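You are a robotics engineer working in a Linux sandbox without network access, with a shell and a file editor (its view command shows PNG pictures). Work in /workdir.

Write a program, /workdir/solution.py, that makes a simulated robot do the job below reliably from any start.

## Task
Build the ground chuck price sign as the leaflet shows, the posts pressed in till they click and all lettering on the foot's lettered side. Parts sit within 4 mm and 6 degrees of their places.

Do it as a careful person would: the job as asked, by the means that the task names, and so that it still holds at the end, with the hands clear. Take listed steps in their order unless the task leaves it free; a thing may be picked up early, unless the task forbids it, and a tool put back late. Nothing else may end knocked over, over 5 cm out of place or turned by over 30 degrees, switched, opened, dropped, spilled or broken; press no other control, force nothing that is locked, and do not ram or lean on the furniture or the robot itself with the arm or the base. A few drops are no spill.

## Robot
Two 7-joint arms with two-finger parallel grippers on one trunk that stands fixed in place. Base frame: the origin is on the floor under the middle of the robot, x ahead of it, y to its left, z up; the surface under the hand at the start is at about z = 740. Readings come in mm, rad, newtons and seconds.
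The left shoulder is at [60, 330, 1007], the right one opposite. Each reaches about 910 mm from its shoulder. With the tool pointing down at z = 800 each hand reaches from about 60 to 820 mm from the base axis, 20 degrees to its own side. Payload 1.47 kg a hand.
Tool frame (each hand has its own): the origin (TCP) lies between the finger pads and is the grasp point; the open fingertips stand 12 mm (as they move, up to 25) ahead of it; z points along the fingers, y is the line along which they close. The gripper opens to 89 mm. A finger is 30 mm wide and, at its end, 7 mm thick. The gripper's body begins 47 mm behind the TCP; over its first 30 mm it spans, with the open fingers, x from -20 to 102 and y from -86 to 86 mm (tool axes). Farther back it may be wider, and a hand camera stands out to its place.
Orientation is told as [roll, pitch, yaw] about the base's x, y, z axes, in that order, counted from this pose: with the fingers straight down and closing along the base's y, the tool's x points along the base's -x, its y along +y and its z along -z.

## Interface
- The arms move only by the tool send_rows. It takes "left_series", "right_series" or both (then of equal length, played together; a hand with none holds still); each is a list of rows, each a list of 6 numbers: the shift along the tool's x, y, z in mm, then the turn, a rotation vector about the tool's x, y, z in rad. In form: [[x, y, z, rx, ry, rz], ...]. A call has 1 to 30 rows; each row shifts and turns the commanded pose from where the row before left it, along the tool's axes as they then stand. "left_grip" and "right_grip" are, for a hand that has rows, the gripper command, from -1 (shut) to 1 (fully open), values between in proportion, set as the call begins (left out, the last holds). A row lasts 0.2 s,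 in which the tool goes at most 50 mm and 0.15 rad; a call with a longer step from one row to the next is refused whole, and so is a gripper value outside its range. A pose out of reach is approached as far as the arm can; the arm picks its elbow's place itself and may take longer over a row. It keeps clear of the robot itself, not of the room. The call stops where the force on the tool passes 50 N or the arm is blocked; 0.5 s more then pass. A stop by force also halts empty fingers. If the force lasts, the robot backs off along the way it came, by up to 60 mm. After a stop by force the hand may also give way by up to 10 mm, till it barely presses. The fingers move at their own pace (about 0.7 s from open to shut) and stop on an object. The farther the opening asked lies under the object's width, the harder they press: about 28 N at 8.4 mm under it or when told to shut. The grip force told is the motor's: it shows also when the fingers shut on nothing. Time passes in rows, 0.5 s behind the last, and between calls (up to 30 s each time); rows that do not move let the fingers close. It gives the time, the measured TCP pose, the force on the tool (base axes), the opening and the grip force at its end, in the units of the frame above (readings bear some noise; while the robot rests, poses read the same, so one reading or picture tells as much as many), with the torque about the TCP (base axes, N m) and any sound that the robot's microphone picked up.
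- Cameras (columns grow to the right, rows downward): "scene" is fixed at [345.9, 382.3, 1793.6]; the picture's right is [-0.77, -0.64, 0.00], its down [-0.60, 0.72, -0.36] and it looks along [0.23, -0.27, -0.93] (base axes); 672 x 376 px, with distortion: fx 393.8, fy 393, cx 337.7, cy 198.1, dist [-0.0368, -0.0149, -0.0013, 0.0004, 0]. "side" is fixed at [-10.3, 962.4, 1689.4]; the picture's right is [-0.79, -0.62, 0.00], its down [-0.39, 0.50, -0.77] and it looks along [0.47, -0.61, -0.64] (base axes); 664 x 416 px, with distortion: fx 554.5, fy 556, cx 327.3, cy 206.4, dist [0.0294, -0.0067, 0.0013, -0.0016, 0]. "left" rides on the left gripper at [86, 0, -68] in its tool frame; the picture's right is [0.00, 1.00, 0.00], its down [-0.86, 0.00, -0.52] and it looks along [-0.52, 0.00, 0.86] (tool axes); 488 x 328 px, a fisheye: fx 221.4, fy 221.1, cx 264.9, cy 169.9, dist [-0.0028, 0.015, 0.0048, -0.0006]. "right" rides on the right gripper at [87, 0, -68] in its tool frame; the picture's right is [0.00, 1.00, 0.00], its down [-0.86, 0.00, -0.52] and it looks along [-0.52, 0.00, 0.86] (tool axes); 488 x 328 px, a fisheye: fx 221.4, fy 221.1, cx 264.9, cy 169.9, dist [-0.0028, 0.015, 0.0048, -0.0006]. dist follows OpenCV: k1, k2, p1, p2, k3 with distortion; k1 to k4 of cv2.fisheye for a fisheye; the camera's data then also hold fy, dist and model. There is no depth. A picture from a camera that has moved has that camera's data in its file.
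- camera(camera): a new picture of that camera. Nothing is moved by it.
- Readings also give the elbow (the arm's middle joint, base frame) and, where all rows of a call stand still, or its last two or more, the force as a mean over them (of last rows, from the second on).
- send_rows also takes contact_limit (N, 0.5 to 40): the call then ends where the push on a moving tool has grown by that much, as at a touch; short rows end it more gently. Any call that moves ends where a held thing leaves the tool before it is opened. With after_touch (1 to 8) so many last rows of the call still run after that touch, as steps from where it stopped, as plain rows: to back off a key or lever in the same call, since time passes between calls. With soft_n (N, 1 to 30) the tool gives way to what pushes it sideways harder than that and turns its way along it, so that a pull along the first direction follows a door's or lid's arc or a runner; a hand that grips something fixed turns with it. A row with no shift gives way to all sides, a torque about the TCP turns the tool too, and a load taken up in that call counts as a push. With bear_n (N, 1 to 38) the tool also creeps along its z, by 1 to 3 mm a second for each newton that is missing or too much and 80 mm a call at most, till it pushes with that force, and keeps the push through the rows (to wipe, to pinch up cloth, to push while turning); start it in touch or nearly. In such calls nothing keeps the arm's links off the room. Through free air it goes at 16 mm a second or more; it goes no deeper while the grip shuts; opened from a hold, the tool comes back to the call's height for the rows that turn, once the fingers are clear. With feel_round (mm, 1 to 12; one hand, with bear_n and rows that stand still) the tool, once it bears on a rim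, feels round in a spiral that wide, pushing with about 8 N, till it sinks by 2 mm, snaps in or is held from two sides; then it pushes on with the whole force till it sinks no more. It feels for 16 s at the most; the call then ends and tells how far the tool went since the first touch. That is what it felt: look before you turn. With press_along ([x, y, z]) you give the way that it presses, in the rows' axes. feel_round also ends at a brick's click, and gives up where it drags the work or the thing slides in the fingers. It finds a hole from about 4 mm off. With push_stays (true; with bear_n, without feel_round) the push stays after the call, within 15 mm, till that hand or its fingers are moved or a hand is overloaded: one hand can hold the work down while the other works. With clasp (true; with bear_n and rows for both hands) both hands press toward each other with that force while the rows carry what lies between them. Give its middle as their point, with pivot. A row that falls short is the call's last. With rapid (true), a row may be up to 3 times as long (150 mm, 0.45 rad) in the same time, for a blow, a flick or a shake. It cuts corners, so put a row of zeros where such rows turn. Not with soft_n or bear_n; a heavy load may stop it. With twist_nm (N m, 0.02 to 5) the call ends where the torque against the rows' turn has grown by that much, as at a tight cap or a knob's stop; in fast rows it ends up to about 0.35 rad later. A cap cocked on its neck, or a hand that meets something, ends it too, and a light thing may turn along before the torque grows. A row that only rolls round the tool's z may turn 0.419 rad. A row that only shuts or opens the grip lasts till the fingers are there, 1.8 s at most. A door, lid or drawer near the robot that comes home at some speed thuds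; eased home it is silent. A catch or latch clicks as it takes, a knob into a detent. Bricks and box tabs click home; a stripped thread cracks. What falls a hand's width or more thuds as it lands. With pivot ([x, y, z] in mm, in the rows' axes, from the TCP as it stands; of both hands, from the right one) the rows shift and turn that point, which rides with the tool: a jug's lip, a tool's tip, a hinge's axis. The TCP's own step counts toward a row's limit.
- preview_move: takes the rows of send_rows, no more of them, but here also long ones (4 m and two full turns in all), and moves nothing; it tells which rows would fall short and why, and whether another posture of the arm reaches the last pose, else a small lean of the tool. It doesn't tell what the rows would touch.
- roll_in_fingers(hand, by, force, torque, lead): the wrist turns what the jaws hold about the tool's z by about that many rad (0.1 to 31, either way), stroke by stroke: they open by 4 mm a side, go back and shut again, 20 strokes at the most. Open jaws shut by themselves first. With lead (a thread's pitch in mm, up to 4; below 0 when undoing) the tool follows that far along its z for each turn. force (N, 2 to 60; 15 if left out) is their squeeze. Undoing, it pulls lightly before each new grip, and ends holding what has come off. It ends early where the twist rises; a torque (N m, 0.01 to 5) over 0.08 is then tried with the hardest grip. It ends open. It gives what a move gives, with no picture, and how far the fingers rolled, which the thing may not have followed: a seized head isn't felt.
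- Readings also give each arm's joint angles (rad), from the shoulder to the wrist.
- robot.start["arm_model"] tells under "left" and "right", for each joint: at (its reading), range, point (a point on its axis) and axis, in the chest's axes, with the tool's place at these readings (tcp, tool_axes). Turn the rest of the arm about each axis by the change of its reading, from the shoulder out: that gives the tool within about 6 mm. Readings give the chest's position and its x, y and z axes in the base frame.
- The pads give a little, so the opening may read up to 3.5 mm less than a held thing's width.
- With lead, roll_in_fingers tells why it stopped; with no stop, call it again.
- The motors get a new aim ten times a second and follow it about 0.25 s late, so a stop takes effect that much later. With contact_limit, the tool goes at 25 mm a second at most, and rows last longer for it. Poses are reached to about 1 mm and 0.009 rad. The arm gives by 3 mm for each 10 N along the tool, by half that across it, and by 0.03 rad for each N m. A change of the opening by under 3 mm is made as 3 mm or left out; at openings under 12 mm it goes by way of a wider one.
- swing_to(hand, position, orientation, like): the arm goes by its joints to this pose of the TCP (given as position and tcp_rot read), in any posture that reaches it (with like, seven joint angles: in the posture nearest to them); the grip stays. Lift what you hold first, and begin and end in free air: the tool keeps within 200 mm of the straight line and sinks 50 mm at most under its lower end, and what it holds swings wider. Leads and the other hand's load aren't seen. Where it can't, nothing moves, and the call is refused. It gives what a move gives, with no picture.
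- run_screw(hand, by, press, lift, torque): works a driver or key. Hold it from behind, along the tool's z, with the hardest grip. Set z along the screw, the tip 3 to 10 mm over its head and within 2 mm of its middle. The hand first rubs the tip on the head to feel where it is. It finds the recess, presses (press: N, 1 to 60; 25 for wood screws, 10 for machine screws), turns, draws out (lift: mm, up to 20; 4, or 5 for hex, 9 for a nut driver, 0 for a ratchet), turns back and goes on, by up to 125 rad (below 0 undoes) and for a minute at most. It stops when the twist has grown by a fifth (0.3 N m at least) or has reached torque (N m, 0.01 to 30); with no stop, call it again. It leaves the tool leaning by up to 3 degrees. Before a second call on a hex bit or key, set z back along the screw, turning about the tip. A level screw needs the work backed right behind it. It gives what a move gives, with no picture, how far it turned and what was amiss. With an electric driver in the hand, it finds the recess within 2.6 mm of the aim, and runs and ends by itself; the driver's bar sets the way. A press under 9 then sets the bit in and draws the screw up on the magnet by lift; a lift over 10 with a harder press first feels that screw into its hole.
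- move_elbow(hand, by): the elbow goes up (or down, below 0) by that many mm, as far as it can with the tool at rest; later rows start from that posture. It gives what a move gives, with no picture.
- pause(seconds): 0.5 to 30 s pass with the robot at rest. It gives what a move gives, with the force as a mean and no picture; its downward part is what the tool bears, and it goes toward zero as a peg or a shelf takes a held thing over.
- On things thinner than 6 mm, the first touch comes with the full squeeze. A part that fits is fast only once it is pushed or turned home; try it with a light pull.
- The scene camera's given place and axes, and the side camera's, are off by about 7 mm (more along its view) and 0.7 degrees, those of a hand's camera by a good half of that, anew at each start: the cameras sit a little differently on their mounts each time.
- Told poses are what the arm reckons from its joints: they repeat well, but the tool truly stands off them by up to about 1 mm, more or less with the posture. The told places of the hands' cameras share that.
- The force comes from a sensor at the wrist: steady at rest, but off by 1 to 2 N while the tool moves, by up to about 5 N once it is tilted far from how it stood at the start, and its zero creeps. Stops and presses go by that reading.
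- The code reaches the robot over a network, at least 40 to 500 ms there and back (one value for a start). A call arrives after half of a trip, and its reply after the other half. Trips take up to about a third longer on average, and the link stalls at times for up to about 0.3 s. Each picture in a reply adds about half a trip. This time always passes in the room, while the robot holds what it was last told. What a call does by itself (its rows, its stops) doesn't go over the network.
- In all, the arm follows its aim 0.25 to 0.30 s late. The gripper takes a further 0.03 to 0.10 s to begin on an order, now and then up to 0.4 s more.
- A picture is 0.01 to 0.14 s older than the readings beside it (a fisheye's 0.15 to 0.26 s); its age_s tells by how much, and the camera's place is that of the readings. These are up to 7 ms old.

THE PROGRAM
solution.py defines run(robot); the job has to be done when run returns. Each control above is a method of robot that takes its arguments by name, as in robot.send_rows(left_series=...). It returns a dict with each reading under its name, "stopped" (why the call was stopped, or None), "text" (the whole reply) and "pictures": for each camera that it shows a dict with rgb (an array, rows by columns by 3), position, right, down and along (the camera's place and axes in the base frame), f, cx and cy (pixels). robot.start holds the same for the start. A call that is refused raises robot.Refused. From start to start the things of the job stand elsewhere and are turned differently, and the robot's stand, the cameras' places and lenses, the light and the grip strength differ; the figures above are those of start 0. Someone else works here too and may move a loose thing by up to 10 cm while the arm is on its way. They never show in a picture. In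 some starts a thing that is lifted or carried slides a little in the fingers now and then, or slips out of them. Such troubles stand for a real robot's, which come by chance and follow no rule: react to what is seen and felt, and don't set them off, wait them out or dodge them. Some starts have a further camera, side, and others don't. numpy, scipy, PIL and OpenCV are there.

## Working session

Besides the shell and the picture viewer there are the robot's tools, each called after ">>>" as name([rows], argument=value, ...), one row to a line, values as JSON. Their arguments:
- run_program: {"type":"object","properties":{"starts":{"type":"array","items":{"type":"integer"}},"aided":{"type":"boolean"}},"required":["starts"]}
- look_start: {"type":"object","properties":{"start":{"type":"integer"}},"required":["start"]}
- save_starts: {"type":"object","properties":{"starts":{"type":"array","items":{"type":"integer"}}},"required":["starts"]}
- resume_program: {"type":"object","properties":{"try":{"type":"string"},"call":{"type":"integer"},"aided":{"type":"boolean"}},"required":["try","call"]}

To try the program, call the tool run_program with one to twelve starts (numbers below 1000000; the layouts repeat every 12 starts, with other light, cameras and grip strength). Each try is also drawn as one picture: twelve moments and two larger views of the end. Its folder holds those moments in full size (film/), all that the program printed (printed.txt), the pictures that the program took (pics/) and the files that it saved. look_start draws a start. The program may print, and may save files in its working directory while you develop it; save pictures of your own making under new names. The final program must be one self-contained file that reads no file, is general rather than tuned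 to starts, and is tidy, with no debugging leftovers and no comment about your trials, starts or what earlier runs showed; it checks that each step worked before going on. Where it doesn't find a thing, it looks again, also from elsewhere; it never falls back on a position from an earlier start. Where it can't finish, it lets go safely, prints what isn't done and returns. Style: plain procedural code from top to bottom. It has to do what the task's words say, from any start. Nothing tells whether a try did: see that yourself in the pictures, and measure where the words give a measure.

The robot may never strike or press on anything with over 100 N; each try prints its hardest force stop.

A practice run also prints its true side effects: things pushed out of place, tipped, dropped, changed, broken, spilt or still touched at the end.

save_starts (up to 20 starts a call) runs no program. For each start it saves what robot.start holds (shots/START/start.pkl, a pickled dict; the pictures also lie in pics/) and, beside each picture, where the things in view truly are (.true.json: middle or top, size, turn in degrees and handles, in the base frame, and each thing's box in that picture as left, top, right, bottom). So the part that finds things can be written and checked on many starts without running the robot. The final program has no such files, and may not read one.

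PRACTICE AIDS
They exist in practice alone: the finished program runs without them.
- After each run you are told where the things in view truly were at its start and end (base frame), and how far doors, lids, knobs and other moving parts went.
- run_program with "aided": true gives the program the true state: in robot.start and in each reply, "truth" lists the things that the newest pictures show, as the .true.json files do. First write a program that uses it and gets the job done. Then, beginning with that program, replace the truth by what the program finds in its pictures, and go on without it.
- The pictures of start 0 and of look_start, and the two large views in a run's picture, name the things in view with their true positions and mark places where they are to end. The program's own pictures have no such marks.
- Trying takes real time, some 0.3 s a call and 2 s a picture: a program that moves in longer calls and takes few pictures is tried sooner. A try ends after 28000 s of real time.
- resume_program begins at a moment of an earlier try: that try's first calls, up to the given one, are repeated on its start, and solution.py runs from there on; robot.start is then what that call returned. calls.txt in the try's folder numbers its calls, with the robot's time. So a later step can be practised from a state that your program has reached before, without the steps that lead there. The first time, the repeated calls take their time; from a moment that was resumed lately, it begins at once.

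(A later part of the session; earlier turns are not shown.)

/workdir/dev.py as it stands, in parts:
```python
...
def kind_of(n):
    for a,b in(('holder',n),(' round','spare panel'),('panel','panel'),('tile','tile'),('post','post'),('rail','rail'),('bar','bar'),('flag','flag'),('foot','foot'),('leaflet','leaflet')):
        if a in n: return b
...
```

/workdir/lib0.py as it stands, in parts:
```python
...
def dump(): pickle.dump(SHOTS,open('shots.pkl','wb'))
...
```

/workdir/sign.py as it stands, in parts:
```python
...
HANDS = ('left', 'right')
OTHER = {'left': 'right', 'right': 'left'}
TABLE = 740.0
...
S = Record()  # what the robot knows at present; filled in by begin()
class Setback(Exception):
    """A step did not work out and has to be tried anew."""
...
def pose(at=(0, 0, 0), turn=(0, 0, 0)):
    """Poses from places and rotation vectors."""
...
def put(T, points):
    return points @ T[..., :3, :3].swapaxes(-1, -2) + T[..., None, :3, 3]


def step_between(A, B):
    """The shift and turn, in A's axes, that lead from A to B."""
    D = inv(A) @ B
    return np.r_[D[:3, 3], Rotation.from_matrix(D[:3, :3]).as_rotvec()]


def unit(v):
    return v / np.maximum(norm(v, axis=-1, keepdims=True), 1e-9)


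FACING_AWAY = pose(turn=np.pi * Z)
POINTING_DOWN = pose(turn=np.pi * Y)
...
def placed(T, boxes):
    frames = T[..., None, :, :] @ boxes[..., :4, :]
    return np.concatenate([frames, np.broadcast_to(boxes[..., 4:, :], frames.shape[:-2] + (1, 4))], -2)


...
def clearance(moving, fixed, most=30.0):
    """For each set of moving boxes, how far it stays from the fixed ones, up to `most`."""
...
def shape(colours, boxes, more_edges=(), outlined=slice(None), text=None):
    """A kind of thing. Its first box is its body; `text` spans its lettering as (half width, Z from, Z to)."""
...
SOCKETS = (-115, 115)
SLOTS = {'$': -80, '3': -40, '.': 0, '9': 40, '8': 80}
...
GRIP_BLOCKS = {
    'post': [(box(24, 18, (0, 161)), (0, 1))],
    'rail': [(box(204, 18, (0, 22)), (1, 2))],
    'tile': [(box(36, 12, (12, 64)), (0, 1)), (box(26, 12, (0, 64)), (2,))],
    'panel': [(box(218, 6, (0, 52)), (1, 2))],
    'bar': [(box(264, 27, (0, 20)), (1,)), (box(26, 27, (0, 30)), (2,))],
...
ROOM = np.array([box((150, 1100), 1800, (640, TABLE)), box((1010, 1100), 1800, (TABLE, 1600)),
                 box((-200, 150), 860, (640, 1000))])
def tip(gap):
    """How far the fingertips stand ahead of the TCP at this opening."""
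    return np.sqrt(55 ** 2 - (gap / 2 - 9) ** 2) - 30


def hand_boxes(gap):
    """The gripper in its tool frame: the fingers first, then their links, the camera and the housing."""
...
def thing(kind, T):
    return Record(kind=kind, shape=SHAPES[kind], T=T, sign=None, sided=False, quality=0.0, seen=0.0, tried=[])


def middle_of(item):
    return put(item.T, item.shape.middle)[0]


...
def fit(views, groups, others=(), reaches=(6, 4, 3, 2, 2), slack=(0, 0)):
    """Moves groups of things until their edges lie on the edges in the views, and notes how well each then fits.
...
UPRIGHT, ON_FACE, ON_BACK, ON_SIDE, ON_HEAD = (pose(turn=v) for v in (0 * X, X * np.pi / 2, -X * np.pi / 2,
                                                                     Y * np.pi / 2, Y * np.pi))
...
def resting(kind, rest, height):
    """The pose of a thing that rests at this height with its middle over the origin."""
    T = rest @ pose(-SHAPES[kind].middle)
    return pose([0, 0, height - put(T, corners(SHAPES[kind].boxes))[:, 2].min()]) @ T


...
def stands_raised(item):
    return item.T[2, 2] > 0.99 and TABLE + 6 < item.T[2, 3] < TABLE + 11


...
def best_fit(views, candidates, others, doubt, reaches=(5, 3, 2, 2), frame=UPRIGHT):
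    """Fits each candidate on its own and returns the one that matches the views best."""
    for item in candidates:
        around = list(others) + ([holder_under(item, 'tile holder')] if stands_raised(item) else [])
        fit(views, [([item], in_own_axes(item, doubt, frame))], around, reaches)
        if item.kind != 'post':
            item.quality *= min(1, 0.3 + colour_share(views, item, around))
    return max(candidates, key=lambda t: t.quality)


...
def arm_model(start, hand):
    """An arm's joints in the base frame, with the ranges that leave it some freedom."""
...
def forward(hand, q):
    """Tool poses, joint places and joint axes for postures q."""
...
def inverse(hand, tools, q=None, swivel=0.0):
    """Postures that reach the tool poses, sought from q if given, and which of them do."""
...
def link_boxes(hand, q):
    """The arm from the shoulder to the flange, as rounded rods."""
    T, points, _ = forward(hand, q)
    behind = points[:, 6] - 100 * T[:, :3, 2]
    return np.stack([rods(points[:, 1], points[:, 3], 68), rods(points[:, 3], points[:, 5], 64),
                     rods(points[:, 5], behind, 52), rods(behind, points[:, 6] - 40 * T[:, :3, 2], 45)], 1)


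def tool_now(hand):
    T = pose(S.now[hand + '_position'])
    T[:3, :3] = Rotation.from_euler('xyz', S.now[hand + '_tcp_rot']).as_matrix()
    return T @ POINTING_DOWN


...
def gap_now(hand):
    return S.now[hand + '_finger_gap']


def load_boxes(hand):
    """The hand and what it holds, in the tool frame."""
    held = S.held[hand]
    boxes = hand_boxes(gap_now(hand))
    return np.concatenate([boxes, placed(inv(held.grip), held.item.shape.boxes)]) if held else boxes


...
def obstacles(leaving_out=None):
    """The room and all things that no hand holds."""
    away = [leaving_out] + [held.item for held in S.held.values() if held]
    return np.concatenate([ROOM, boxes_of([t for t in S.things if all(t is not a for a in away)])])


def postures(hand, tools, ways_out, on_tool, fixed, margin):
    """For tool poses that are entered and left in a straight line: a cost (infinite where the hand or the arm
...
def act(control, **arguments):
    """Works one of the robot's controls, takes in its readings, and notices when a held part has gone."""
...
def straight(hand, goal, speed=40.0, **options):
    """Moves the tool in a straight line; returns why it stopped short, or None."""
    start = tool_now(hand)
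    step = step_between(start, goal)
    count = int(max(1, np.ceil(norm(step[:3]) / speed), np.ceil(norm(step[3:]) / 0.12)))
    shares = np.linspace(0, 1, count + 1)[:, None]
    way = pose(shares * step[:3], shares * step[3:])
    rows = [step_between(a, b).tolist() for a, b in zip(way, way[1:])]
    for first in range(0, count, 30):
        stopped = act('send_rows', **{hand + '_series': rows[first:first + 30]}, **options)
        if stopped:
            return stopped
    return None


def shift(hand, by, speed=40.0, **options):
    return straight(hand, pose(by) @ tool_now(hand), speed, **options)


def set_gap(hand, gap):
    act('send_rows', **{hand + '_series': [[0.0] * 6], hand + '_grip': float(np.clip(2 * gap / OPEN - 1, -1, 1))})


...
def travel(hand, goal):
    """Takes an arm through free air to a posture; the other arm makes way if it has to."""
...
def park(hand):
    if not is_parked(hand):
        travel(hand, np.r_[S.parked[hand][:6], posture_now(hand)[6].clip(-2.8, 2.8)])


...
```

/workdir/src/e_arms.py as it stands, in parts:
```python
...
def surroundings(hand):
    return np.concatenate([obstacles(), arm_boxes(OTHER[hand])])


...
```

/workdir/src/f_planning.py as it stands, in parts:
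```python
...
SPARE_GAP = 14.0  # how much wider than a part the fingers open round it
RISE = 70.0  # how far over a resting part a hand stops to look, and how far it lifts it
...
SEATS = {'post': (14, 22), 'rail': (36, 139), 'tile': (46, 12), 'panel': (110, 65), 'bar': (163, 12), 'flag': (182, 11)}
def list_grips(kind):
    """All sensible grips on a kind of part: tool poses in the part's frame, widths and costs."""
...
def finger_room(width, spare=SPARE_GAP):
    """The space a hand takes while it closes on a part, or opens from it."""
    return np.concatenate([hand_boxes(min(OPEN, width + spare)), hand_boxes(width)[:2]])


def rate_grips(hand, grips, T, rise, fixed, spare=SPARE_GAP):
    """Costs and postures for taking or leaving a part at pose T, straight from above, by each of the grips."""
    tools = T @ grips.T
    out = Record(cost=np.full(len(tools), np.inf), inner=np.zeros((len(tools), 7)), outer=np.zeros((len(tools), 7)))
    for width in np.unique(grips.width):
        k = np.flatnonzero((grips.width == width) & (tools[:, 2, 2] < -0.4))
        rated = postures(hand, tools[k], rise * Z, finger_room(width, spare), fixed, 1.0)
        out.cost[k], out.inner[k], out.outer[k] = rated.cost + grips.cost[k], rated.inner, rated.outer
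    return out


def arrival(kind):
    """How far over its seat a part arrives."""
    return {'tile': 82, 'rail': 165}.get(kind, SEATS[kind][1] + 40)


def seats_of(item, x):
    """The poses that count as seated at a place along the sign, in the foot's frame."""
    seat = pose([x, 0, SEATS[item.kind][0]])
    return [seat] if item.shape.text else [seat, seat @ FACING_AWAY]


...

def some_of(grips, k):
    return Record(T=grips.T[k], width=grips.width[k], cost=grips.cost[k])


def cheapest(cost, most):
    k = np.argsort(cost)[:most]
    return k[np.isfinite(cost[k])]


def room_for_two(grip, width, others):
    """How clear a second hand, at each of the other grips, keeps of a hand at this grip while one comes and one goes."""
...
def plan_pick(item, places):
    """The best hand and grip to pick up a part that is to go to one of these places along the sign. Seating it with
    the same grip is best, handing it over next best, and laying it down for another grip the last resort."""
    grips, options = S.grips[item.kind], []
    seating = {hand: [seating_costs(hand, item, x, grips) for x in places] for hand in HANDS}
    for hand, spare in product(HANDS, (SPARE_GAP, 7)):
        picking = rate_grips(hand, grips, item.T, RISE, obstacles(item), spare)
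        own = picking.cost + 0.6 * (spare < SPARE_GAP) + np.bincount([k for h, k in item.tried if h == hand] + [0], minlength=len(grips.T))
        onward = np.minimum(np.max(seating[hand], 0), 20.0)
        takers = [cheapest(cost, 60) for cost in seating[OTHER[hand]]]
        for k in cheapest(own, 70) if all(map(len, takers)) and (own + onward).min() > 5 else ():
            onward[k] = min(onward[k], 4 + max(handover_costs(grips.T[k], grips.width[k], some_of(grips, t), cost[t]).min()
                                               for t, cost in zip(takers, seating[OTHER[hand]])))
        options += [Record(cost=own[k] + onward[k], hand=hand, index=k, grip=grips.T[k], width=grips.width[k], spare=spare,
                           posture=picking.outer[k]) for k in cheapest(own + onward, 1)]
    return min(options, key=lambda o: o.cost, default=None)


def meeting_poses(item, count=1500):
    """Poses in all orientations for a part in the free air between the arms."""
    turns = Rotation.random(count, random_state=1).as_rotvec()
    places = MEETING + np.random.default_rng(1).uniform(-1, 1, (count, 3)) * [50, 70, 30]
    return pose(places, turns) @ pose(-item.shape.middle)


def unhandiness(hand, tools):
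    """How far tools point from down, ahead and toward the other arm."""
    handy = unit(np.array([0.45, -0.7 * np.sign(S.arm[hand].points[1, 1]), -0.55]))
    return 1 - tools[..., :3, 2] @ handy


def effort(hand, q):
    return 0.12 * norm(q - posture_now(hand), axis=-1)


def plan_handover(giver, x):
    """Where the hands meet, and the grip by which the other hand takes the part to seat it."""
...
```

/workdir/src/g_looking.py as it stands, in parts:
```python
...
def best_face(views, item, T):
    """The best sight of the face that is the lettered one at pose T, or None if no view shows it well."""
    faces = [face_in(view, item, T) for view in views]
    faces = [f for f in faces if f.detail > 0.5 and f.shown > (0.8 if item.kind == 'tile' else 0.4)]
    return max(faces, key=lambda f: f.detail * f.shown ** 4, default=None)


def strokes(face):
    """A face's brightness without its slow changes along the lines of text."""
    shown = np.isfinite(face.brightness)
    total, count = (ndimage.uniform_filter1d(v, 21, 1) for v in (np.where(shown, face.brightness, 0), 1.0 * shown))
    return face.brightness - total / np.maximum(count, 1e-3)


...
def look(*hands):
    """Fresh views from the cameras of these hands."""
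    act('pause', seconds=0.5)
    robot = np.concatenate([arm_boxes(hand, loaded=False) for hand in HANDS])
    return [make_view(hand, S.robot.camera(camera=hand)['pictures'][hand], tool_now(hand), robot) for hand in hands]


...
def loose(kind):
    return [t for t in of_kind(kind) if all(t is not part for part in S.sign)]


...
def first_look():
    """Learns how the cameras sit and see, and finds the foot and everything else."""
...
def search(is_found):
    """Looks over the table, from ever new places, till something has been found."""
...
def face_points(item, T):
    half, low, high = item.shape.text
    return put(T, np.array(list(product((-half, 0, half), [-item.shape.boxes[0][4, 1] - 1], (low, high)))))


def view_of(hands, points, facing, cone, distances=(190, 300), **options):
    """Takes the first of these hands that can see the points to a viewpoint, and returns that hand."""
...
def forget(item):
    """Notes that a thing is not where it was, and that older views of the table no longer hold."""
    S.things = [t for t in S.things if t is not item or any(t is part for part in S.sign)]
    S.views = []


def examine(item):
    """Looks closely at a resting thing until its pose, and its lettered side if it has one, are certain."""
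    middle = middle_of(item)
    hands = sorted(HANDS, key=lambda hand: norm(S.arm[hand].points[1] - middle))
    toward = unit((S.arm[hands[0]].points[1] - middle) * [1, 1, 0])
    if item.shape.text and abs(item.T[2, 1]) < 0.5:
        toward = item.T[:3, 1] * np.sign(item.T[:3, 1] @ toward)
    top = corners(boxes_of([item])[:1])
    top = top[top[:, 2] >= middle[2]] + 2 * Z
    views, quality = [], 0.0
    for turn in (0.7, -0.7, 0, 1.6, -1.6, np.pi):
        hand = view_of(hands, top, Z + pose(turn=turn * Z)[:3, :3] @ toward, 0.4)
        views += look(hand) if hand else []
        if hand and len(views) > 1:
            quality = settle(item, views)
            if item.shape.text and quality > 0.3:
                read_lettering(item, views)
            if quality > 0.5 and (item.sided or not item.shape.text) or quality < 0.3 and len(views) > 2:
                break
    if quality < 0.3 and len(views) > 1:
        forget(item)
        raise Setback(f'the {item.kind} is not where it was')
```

```bash
cd /workdir; python - <<'E'
p='/workdir/src/f_planning.py'; s=open(p).read()
s=s.replace("""        own = picking.cost + 0.6 * (spare < SPARE_GAP) + np.bincount([k for h, k in item.tried if h == hand] + [0], minlength=len(grips.T))
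""","""        own = picking.cost + 0.6 * (spare < SPARE_GAP) + 30 * hides_sign
        np.add.at(own, [k for h, k in item.tried if h == hand], 1.0)
""")
s=s.replace("""    grips, options = S.grips[item.kind], []
""","""    grips, options = S.grips[item.kind], []
    hides_sign = (abs(grips.T[:, 1, 1]) > 0.9) * (item.kind == 'tile' and not item.sign)
""")
s=s.replace("def rate_grips(hand, grips, T, rise, fixed, spare=SPARE_GAP):","def rate_grips(hand, grips, T, rise, fixed, spare=SPARE_GAP, margin=1.0):").replace("finger_room(width, spare), fixed, 1.0)","finger_room(width, spare), fixed, margin)")
s=s.replace('''def some_of(grips, k):''','''def plan_seating(hand, x):
    """How the hand can seat the part it holds, as it holds it, or None."""
    held, options = S.held[hand], []
    grip = Record(T=held.grip[None], width=np.array([held.width]), cost=np.zeros(1))
    for seat, (spare, margin) in product(seats_of(held.item, x), ((SPARE_GAP, 1.0), (8, -1.5))):
        rated = rate_grips(hand, grip, S.foot.T @ seat, arrival(held.item.kind), obstacles(), spare, margin)
        options.append(Record(cost=rated.cost[0] + 2 * (margin < 0) + effort(hand, rated.outer[0]), seat=seat, spare=spare,
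                              inner=rated.inner[0], outer=rated.outer[0]))
    return min((o for o in options if np.isfinite(o.cost)), key=lambda o: o.cost, default=None)


def some_of(grips, k):''')
open(p,'w').write(s)
p='/workdir/src/d_finding.py'; s=open(p).read()
s=s.replace('''returns the one that matches the views best."""''','''returns the one that matches the views best; in doubt, the first."""''')
s=s.replace("return max(candidates, key=lambda t: t.quality)","return max(candidates, key=lambda t: t.quality * (1.06 if t is candidates[0] else 1))")
open(p,'w').write(s)
p='/workdir/src/g_looking.py'; s=open(p).read()
s=s.replace("""            if quality > 0.5 and (item.sided or not item.shape.text) or quality < 0.3 and len(views) > 2:
""","""            unread = item.shape.text and not item.sided or item.kind == 'tile' and not item.sign and item.T[2, 1] < 0.5
            if quality > 0.45 and not unread or quality < 0.3 and len(views) > 2:
""")
open(p,'w').write(s)
E
cat > src/h_handling.py <<'E'


# ---------------------------------------------------------------- handling parts

IN_FINGERS = (4, 1, 4, 0.015, 0.1, 0.015)  # how far a held part may be off, in the tool's axes
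SIGN_DOUBT = (1.5, 1.5, 0.4, 0.002, 0.002, 0.01)
TOOL_DOUBT = (0.8, 0.004)


def creep(hand, goal, limit):
    """Moves slowly in a straight line and stops at a touch of `limit` newtons."""
    return straight(hand, goal, 5.0, contact_limit=limit)


def close_on(hand, item, grip, width):
    """Shuts the fingers, and tells whether they have found a part of that width."""
    set_gap(hand, 0)
    if width - 4.5 < gap_now(hand) < width + 2.5:
        S.held[hand] = Record(item=item, grip=grip, width=width)
    return S.held[hand] is not None


def let_go(hand, spare=SPARE_GAP):
    width, S.held[hand] = S.held[hand].width, None
    set_gap(hand, width + spare)


def get_clear(hand):
    """Draws a hand back from whatever it is close to."""
    tool, boxes, fixed = tool_now(hand), load_boxes(hand), surroundings(hand)
    if clearance(placed(tool, boxes), fixed) < 15:
        way = max((Z, -tool[:3, 2], unit(Z - tool[:3, 2])),
                  key=lambda w: clearance(placed(pose(np.outer((10, 25, 60), w)) @ tool, boxes), fixed).sum())
        creep(hand, pose(60 * way) @ tool, 12)


def pick_up(item, places):
    """Takes a resting part that is to go to one of these places, and lifts it."""
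    plan = plan_pick(item, places)
    if plan is None:
        item.tried.append((None, None))
        raise Setback(f'no hand can reach the {item.kind}')
    hand = plan.hand
    item.tried.append((hand, plan.index))
    set_gap(hand, plan.width + plan.spare)
    travel(hand, plan.posture)
    seen = best_fit(look(hand), [thing(item.kind, item.T)], [t for t in S.things if t is not item], (2, 2, 0.3, 0.002, 0.002, 0.02))
    if seen.seen > 12 and (seen.quality < 0.25 or norm(middle_of(seen) - middle_of(item)) > 5):
        raise Setback(f'the {item.kind} has moved')
    item.T = item.home = seen.T
    goal = item.T @ plan.grip
    straight(hand, pose(RISE * Z) @ goal)
    creep(hand, goal, 6)
    if norm(step_between(tool_now(hand), goal)[:3]) > 3 or not close_on(hand, item, plan.grip, plan.width):
        set_gap(hand, plan.width + plan.spare)
        shift(hand, RISE * Z)
        raise Setback(f'the {hand} hand missed the {item.kind}')
    S.held[hand].grip = inv(item.T) @ tool_now(hand)
    if creep(hand, pose(RISE * Z) @ goal, 20):
        raise Setback(f'the {item.kind} caught on something')


def measure_held(hand, views):
    """Finds how a part sits in the fingers, in which it may have slid."""
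    held, tool = S.held[hand], tool_now(hand)
    slides = [np.eye(4)] + [T for s in (1, -1) for T in (pose(7 * s * X), pose(7 * s * Z), pose(turn=0.15 * s * Y))]
    best = best_fit(views, [thing(held.item.kind, tool @ slide @ inv(held.grip)) for slide in slides],
                    [t for t in S.things if t is not held.item], IN_FINGERS, (8, 5, 3, 2, 2), tool)
    if best.quality > 0.2:
        held.item.T, held.grip = best.T, inv(best.T) @ tool
    return best.quality


def show(hand):
    """Holds a part's lettered face before the other hand's camera, and reads it."""
    held, item = S.held[hand], S.held[hand].item
    toward = unit(np.array([-0.1, -np.sign(S.arm[hand].points[1, 1]), 0.3]))
    T = meeting_poses(item)
    cost = unhandiness(hand, T @ held.grip) ** 2 + 3 * (1 + T[:, :3, 1] @ toward)
    k = cheapest(cost, 80)
    rated = postures(hand, T[k] @ held.grip, 0 * Z, load_boxes(hand), obstacles(), 35)
    for n in cheapest(rated.cost + cost[k] + effort(hand, rated.inner), 4):
        travel(hand, rated.inner[n])
        if view_of([OTHER[hand]], face_points(item, item.T), -item.T[:3, 1], 0.5, (170, 230)):
            views = look(*HANDS)
            measure_held(hand, views)
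            read_lettering(item, views)
            held.grip = inv(item.T) @ tool_now(hand)
            if item.sign:
                return
    raise Setback(f'the {item.kind} could not be read')


def hand_over(giver, plan):
    """Passes the held part to the other hand."""
    held, taker = S.held[giver], OTHER[giver]
    item = held.item
    set_gap(taker, plan.width + SPARE_GAP)
    travel(giver, plan.giving)
    travel(taker, plan.taking, make_way=False)
    measure_held(giver, look(*HANDS))
    if room_for_two(held.grip, held.width, Record(T=plan.grip[None], width=np.array([plan.width])))[0] < 1:
        raise Setback(f'the {item.kind} has slid in the fingers')
    goal = item.T @ plan.grip
    straight(taker, goal @ pose(-RISE * Z))
    creep(taker, goal, 5)
    if norm(step_between(tool_now(taker), goal)[:3]) > 4 or not close_on(taker, item, plan.grip, plan.width):
        set_gap(taker, plan.width + SPARE_GAP)
        straight(taker, goal @ pose(-RISE * Z))
        raise Setback(f'the {taker} hand missed the {item.kind}')
    let_go(giver)
    straight(giver, tool_now(giver) @ pose(-60 * Z))


def lay_down(hand, at_home):
    """Lays the held part on a free spot within easy reach, or back where it was."""
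    held, item = S.held[hand], S.held[hand].item
    rests = np.array([resting(item.kind, rest @ flip, TABLE) for rest in (ON_FACE, ON_SIDE, UPRIGHT) for flip in (UPRIGHT, FACING_AWAY)])
    rests = rests[(rests @ held.grip)[:, 2, 2] < -0.3]
    spots = np.array([pose([x, y, 0], a * Z) for x, y, a in product((380, 440, 500), range(-400, 401, 50), np.arange(8) * np.pi / 4)])
    T = np.concatenate([item.home[None], (spots[:, None] @ rests).reshape(-1, 4, 4)])
    middles = put(T, item.shape.middle)[:, 0]
    room = clearance(placed(T, item.shape.boxes), obstacles()[len(ROOM):], 70)
    cost = np.where(room > 20, abs(middles - [440, 0, TABLE]) @ [0.004, 0.002, 0.2] - room / 25, np.inf)
    cost[0] = -10 if at_home else 10
    k = np.union1d(cheapest(cost, 200), [0])
    rated = postures(hand, T[k] @ held.grip, RISE * Z, finger_room(held.width, 8), obstacles(), -1.5)
    for n in cheapest(rated.cost + cost[k], 1):
        travel(hand, rated.outer[n])
        creep(hand, pose(-3 * Z) @ T[k[n]] @ held.grip, 4)
        break
    else:
        creep(hand, pose((TABLE - tool_now(hand)[2, 3]) * Z) @ tool_now(hand), 4)
    let_go(hand, 8)
    shift(hand, RISE * Z)


def measure_sign(views):
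    """Fits the sign, as far as it is built, to the views; returns how well it fits."""
    fit(views, [(S.sign, SIGN_DOUBT)], S.things, (5, 4, 3, 2, 2), TOOL_DOUBT)
    return sum(t.quality * t.seen for t in S.sign) / (sum(t.seen for t in S.sign) + 1e-6)


def seated_pose(item, seat, height):
    return S.foot.T @ pose(height * Z) @ seat


def height_over(item, seat):
    return (inv(S.foot.T @ seat) @ item.T)[2, 3]


def take_aim(hand):
    """Measures the sign and the held part with both cameras."""
    views = look(*HANDS)
    if measure_sign(views) < 0.2:
        forget(S.foot)
        raise Setback('the sign is not where it was')
    measure_held(hand, views)


def watch(hand, item, plan):
    """Brings the free hand's camera to where it sees the part enter its seat."""
    held, entry = S.held[hand], seated_pose(item, plan.seat, SEATS[item.kind][1] + 3)
    half = item.shape.boxes[0][4, :3]
    points = put(entry, np.array(list(product((-half[0], half[0]), (-half[1] - 4, half[1] + 4), (0, 12)))))
    lowered = np.concatenate([np.concatenate([link_boxes(hand, q[None])[0], placed(forward(hand, q[None])[0][0], load_boxes(hand))])
                              for q in (plan.inner, (plan.inner + plan.outer) / 2)])
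    screens = np.concatenate([obstacles(), link_boxes(hand, plan.outer[None])[0], placed(entry @ held.grip, hand_boxes(held.width))])
    distances = (170, 260) if half[0] < 60 else (220, 300)
    return view_of([OTHER[hand]], points, 0.5 * Z - S.foot.T[:3, 1], 0.9, distances, extra=lowered, screens=screens)


def put_in(hand, plan):
    """Lowers the held part into its seat and lets it go there."""
    held, item = S.held[hand], S.held[hand].item
    entry = SEATS[item.kind][1]

    def tool_at(height, offset=(0, 0)):
        return seated_pose(item, pose([*offset, 0]) @ plan.seat, height) @ held.grip

    travel(hand, plan.outer)
    watch(hand, item, plan)
    take_aim(hand)
    straight(hand, tool_at(arrival(item.kind)), 20)
    for offset in ((0, 0), (0, 0), (0, 1.5), (0, -1.5), (1.8, 0), (-1.8, 0)):
        creep(hand, tool_at(entry + 8), 8)
        take_aim(hand)
        creep(hand, tool_at(entry + 6, offset), 8)
        creep(hand, tool_at(-3, offset), 8)
        if height_over(item, plan.seat) < 3.5:
            break
        straight(hand, pose((entry + 8 - height_over(item, plan.seat)) * Z) @ tool_now(hand), 15)
    else:
        straight(hand, tool_at(arrival(item.kind)), 20)
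        raise Setback(f'the {item.kind} did not go in')
    let_go(hand, plan.spare)
    shift(hand, arrival(item.kind) * Z, 25)


def sits_right(item, seat, views):
    """Whether the views show a part in its seat."""
    measure_sign(views)
    guesses = [thing(item.kind, seated_pose(item, seat, height)) for height in (0, 6, 12)]
    best = best_fit(views, guesses, [t for t in S.things if t is not item], (1.5, 1.5, 2, 0.02, 0.02, 0.02))
    error = step_between(seated_pose(item, seat, 0), best.T)
    return best.quality > 0.25 and norm(error[:3]) < 4 and norm(error[3:]) < 0.08


def press_home(post):
    """Presses on a post's top with shut fingers until it clicks."""
    top = pose(put(post.T, post.shape.size * Z)[0]) @ pose(turn=np.arctan2(post.T[1, 0], post.T[0, 0]) * Z)
    leans = np.repeat([0, 0.25, -0.25], 4)
    tools = top @ pose(turn=np.outer(np.arange(12) * np.pi / 2, Z)) @ POINTING_DOWN @ pose(turn=np.outer(leans, X)) @ pose(-tip(0) * Z)
    rated = {hand: postures(hand, tools, 40 * Z, hand_boxes(0), obstacles(post), 5) for hand in HANDS}
    cost, hand, k = min((rated[hand].cost[k] + 8 * abs(leans[k]) + effort(hand, rated[hand].outer[k]), hand, k)
                        for hand, k in product(HANDS, range(len(tools))))
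    if not np.isfinite(cost):
        raise Setback('no hand can press the post')
    set_gap(hand, 0)
    travel(hand, rated[hand].outer[k])
    straight(hand, pose(40 * Z) @ tools[k])
    creep(hand, pose(-4 * Z) @ tools[k], 4)
    for force in (24, 38, 38):
        if S.clicks == post.clicks_before:
            act('send_rows', **{hand + '_series': [[0.0] * 6] * 10}, bear_n=force, press_along=(-tool_now(hand)[2, :3]).tolist())
    shift(hand, 40 * Z, 20)
E
cat > src/i_job.py <<'E'


# ---------------------------------------------------------------- the job

def begin(robot):
    S.robot, S.now, S.clicks = robot, robot.start, 0
    S.arm = {hand: arm_model(robot.start, hand) for hand in HANDS}
    S.held, S.mount, S.table_colour = dict.fromkeys(HANDS), {}, {}
    S.things, S.sign, S.views = [], [], []
    S.grips = {kind: list_grips(kind) for kind in GRIP_BLOCKS}
    S.parked = {hand: inverse(hand, (pose([300, side * 560, 1040], side * np.pi / 2 * Z) @ POINTING_DOWN)[None])[0][0]
                for hand, side in zip(HANDS, (1, -1))}


def busy_hand():
    return next((hand for hand in HANDS if S.held[hand]), None)


def places_for(item, places):
    """Those of a step's open places that a part may go to."""
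    if item.kind != 'tile':
        return places[:1]
    return [x for x in places if not item.sign or SLOTS.get(item.sign) == x]


def choose(kind, places):
    """The loose part to take next. Tiles that stand in holders come last: each has to be read before it is touched."""
    def candidates():
        return [t for t in loose(kind) if places_for(t, places)]

    search(lambda: S.views and any(kind != 'tile' or not stands_raised(t) for t in candidates()))
    if not candidates():
        S.views = []
        raise Setback(f'no {kind} was found')
    return min(candidates(), key=lambda t: (kind == 'tile' and stands_raised(t), len(t.tried) // 2, norm(middle_of(t)[:2])))


def go_on(kind, places):
    """Makes the next move toward seating a part of this kind; a place that has been filled leaves the list."""
    hand = busy_hand()
    if hand is None:
        for hand in HANDS:
            park(hand)
        item = choose(kind, places)
        examine(item)
        if places_for(item, places):
            pick_up(item, places_for(item, places))
        return
    item = S.held[hand].item
    if kind == 'tile' and not item.sign:
        return show(hand)
    if not places_for(item, places):
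        return lay_down(hand, at_home=True)
    x = places_for(item, places)[0]
    if plan := plan_seating(hand, x):
        item.clicks_before = S.clicks
        put_in(hand, plan)
        if not sits_right(item, plan.seat, look(*HANDS)):
            forget(item)
            raise Setback(f'the {kind} is not in its seat')
        item.T = seated_pose(item, plan.seat, 0)
        S.sign.append(item)
        places.remove(x)
        if kind == 'post':
            press_home(item)
    elif plan := plan_handover(hand, x):
        hand_over(hand, plan)
    else:
        lay_down(hand, at_home=False)


def run(robot):
    begin(robot)
    first_look()
    examine(S.foot)
    steps = [('post', list(SOCKETS)), ('rail', [0]), ('tile', list(SLOTS.values())), ('panel', [0]), ('bar', [0]), ('flag', [0])]
    for kind, places in steps:
        setbacks = 0
        while places and setbacks < 6:
            try:
                go_on(kind, places)
            except Setback as setback:
                print(setback)
                setbacks += 1
                for hand in HANDS:
                    get_clear(hand)
        if places:
            print('Not done:', kind, places)
            break
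    for hand in HANDS:
        park(hand)
E
cat > wrap.py <<'E'
"""dev wrapper: logs calls, keeps views and truth"""
import sys, time, pickle, traceback, functools, warnings
warnings.simplefilter('ignore')
sys.path.insert(0,'/workdir')
import numpy as np, sign
from sign import S, HANDS
np.set_printoptions(suppress=True,linewidth=200,precision=1)
LOG=None; SHOTS=[]; depth=[0]; N=[0]; TRUTH={}
def log(*a): print(' '*depth[0]+' '.join(str(x) for x in a),file=LOG,flush=True)
def brief(x):
    if isinstance(x,sign.Record) and hasattr(x,'kind'): return f'<{x.kind} {x.sign or ""} {sign.middle_of(x)} q{x.quality:.2f}>'
    if isinstance(x,(str,int,bool)) or x is None: return str(x)
    if isinstance(x,(float,np.floating)): return f'{x:.2f}'
    if isinstance(x,sign.Record): return '{'+' '.join(f'{k}={brief(v)}' for k,v in vars(x).items() if k in('cost','hand','width','spare'))+'}'
    return '.'
def trace(name):
    f=getattr(sign,name)
    @functools.wraps(f)
    def g(*a,**k):
        log('>',name,*map(brief,a)); depth[0]+=1; t0=time.process_time()
        try: r=f(*a,**k)
        except sign.Setback as e: depth[0]-=1; log('<',name,'SETBACK',e); raise
        depth[0]-=1; log('<',name,brief(r),*[brief(x) for x in a[:1] if isinstance(x,sign.Record)],f'cpu{time.process_time()-t0:.1f}'); return r
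    setattr(sign,name,g)
class Proxy:
    def __init__(s,robot): s.r=robot; s.start=robot.start; s.Refused=robot.Refused
    def __getattr__(s,name):
        def call(**k):
            N[0]+=1
            try: r=getattr(s.r,name)(**k)
            except s.r.Refused as e: log('#',N[0],name,'REFUSED',e); raise
            for t in r.get('truth') or []: TRUTH[t['name'],sum(1 for u in r['truth'][:r['truth'].index(t)] if u['name']==t['name'])]=t
            if name=='camera': s.last=r; return r
            if name!='pause':
                h=k.get('hand') or ('left' if 'left_series' in k else 'right'); extra=''
                if name=='swing_to': extra='dq%.2f'%abs(np.array(r[h+'_joint angles'])-k['like']).max()
                else: extra=f"n{len(k[h+'_series'])} "+' '.join(f'{a}={b}' for a,b in k.items() if a in('contact_limit','bear_n','soft_n'))
                log('#',N[0],name[:5],h[0],np.array(r[h+'_position']),'F',np.array(r[h+'_contact_force']),'gap',r[h+'_finger_gap'],extra,r['stopped'] or '',*[l for l in r['text'].split('\n') if 'heard' in l])
            return r
        return call
def run(robot,entry=None):
    global LOG
    LOG=open('log.txt','w'); P=Proxy(robot); t0=time.time()
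    mk=sign.make_view
    def make_view(hand,picture,tool,boxes):
        v=mk(hand,picture,tool,boxes); v.n=len(SHOTS)
        SHOTS.append(dict(hand=hand,picture={k:x for k,x in picture.items()},tool=tool,robot=boxes,call=N[0],truth=P.last.get('truth'),mount=dict(S.mount),colour=dict(S.table_colour),
            now={k:x for k,x in S.now.items() if k not in('pictures','truth')},things=[(t.kind,t.T.copy(),t.sign,t.sided,any(t is p for p in S.sign),t.quality) for t in S.things],
            held={h:(x.item.kind,x.grip.copy(),x.width) for h,x in S.held.items() if x}))
        log('@ view',v.n,hand,'call',N[0]); return v
    sign.make_view=make_view
    for n in 'first_look take_stock examine settle pick_up plan_pick measure_held measure_sign show hand_over plan_handover lay_down put_in watch sits_right press_home get_clear search'.split():
        if hasattr(sign,n): trace(n)
    import hooks; hooks.install(sys.modules[__name__],P)
    try: (entry or sign.run)(P)
    except BaseException: print(traceback.format_exc()[-900:]); log(traceback.format_exc())
    finally:
        pickle.dump(SHOTS,open('views.pkl','wb')); pickle.dump({k:v for k,v in robot.start.items() if k!='pictures'},open('start.pkl','wb'))
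        print(f'calls {N[0]} pics {len(SHOTS)} real {time.time()-t0:.0f} cpu {time.process_time():.0f} built',len(S.sign))
E
cat > hooks.py <<'E'
import numpy as np, sign
from sign import *
def nearest_truth(P,item):
    import dev
    T=[t for t in (P.last.get('truth') or []) if dev.kind_of(t['name'])==item.kind]
    return min(T,key=lambda t:norm(np.array(t['centre'])-middle_of(item)),default=None)
def install(W,P):
    def diff(item):
        t=nearest_truth(P,item)
        if t: W.log('  truth',t['name'],'est-true',middle_of(item)-t['centre'],'yaw',t['yaw'],'tilt',t['tilt'],'est yaw %.1f tilt %.1f'%(np.degrees(np.arctan2(item.T[1,0],item.T[0,0])),np.degrees(np.arccos(np.clip(item.T[2,2],-1,1)))))
    def after(name,fn):
        f=getattr(sign,name)
        def g(*a,**k):
            r=f(*a,**k); fn(*a); return r
        setattr(sign,name,g)
    after('examine',diff); after('measure_held',lambda h,v:diff(S.held[h].item)); after('measure_sign',lambda v:diff(S.foot)); after('sits_right',lambda i,s,v:diff(thing(i.kind,S.foot.T@s)))
    after('take_stock',lambda v:W.log('stock',' '.join(f'{t.kind}:{t.quality:.2f}' for t in S.things)))
    rl=sign.read_lettering
    def read_lettering(item,views):
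        F=[best_face(views,item,T) for T in (item.T,item.T@FACING_AWAY)]
        rl(item,views)
        W.log('ink',item.kind,[f and '%.3f d%.2f s%.2f'%(np.nanstd(strokes(f)),f.detail,f.shown) for f in F],item.sign)
        f=best_face(views,item,item.T); t=nearest_truth(P,item)
        if item.kind=='tile' and f and t:
            import pickle; name={'dollar':'$','three':'3','point':'.','nine':'9','eight':'8','four':'4','six':'6','seven':'7'}
            true=[v for k,v in name.items() if k in t['name']][0]; pickle.dump((true,f.brightness,f.detail),open('faces.pkl','ab'))
            if not sign.GLYPHS: item.sign=true
    sign.read_lettering=read_lettering
E
cat > solution.py <<'E'
import sys
sys.path.insert(0,'/workdir')
from wrap import run
E
./py -c "import sign, wrap, hooks"
```

```text
(no output)
```

>>> run_program(starts=[0], aided=true)

```text
start 0: the program ran to its end; ended at 548 s after 331 calls; force stops 0; side effects: none; picture: runs/008_start0/film.png
truly, at the start (base frame, mm): price rail middle [663.0, 366.0, 751.0], turned 91.0 degrees; dollar tile middle [381.0, -215.0, 746.0], turned 12.0 degrees; figure three tile middle [586.0, -316.0, 746.0], turned -175.0 degrees; point tile middle [588.0, -197.0, 772.0], turned -106.0 degrees; figure nine tile middle [710.0, 24.0, 746.0], turned -95.0 degrees; figure eight tile middle [730.0, -96.0, 746.0], turned 175.0 degrees; ground chuck panel middle [594.0, 387.0, 774.0], turned -87.0 degrees; cross bar middle [733.0, 433.0, 755.0], turned -88.0 degrees; offer flag middle [725.0, 142.0, 777.0], turned -111.0 degrees; grooved post middle [817.0, -51.0, 828.0], turned -82.0 degrees; grooved post middle [825.0, -110.0, 828.0], turned -82.0 degrees; figure four tile middle [528.0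, -198.0, 781.0], turned -90.0 degrees; tile holder middle [528.0, -230.0, 750.0], turned -90.0 degrees; figure six tile middle [528.0, -326.0, 780.0], turned -90.0 degrees; figure seven tile middle [633.0, -198.0, 781.0], turned -90.0 degrees; tile holder middle [633.0, -230.0, 750.0], turned -90.0 degrees
truly, at the end (base frame, mm): price rail middle [663.0, 366.0, 751.0], turned 91.0 degrees; dollar tile middle [381.0, -215.0, 746.0], turned 12.0 degrees; figure three tile middle [586.0, -316.0, 746.0], turned -175.0 degrees; point tile middle [588.0, -197.0, 772.0], turned -106.0 degrees; figure nine tile middle [710.0, 24.0, 746.0], turned -95.0 degrees; figure eight tile middle [730.0, -96.0, 746.0], turned 175.0 degrees; ground chuck panel middle [594.0, 387.0, 774.0], turned -87.0 degrees; cross bar middle [733.0, 433.0, 755.0], turned -88.0 degrees; offer flag middle [725.0, 142.0, 777.0], turned -111.0 degrees; grooved post middle [817.0, -51.0, 828.0], turned -82.0 degrees; grooved post middle [825.0, -110.0, 828.0], turned -82.0 degrees; ground round panel middle [508.0, 430.0, 774.0], turned -90.0 degrees; panel holder middle [508.0, 430.0, 748.0], turned -90.0 degrees; figure six tile middle [528.0, -326.0, 780.0], turned -90.0 degrees; panel holder middle [594.0, 387.0, 748.0], turned -87.0 degrees
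no hand can reach the post
no hand can reach the post
the post is not where it was
the post is not where it was
the post is not where it was
the post is not where it was
Not done: post [-115, 115]
calls 331 pics 66 real 398 cpu 29 built 1
```

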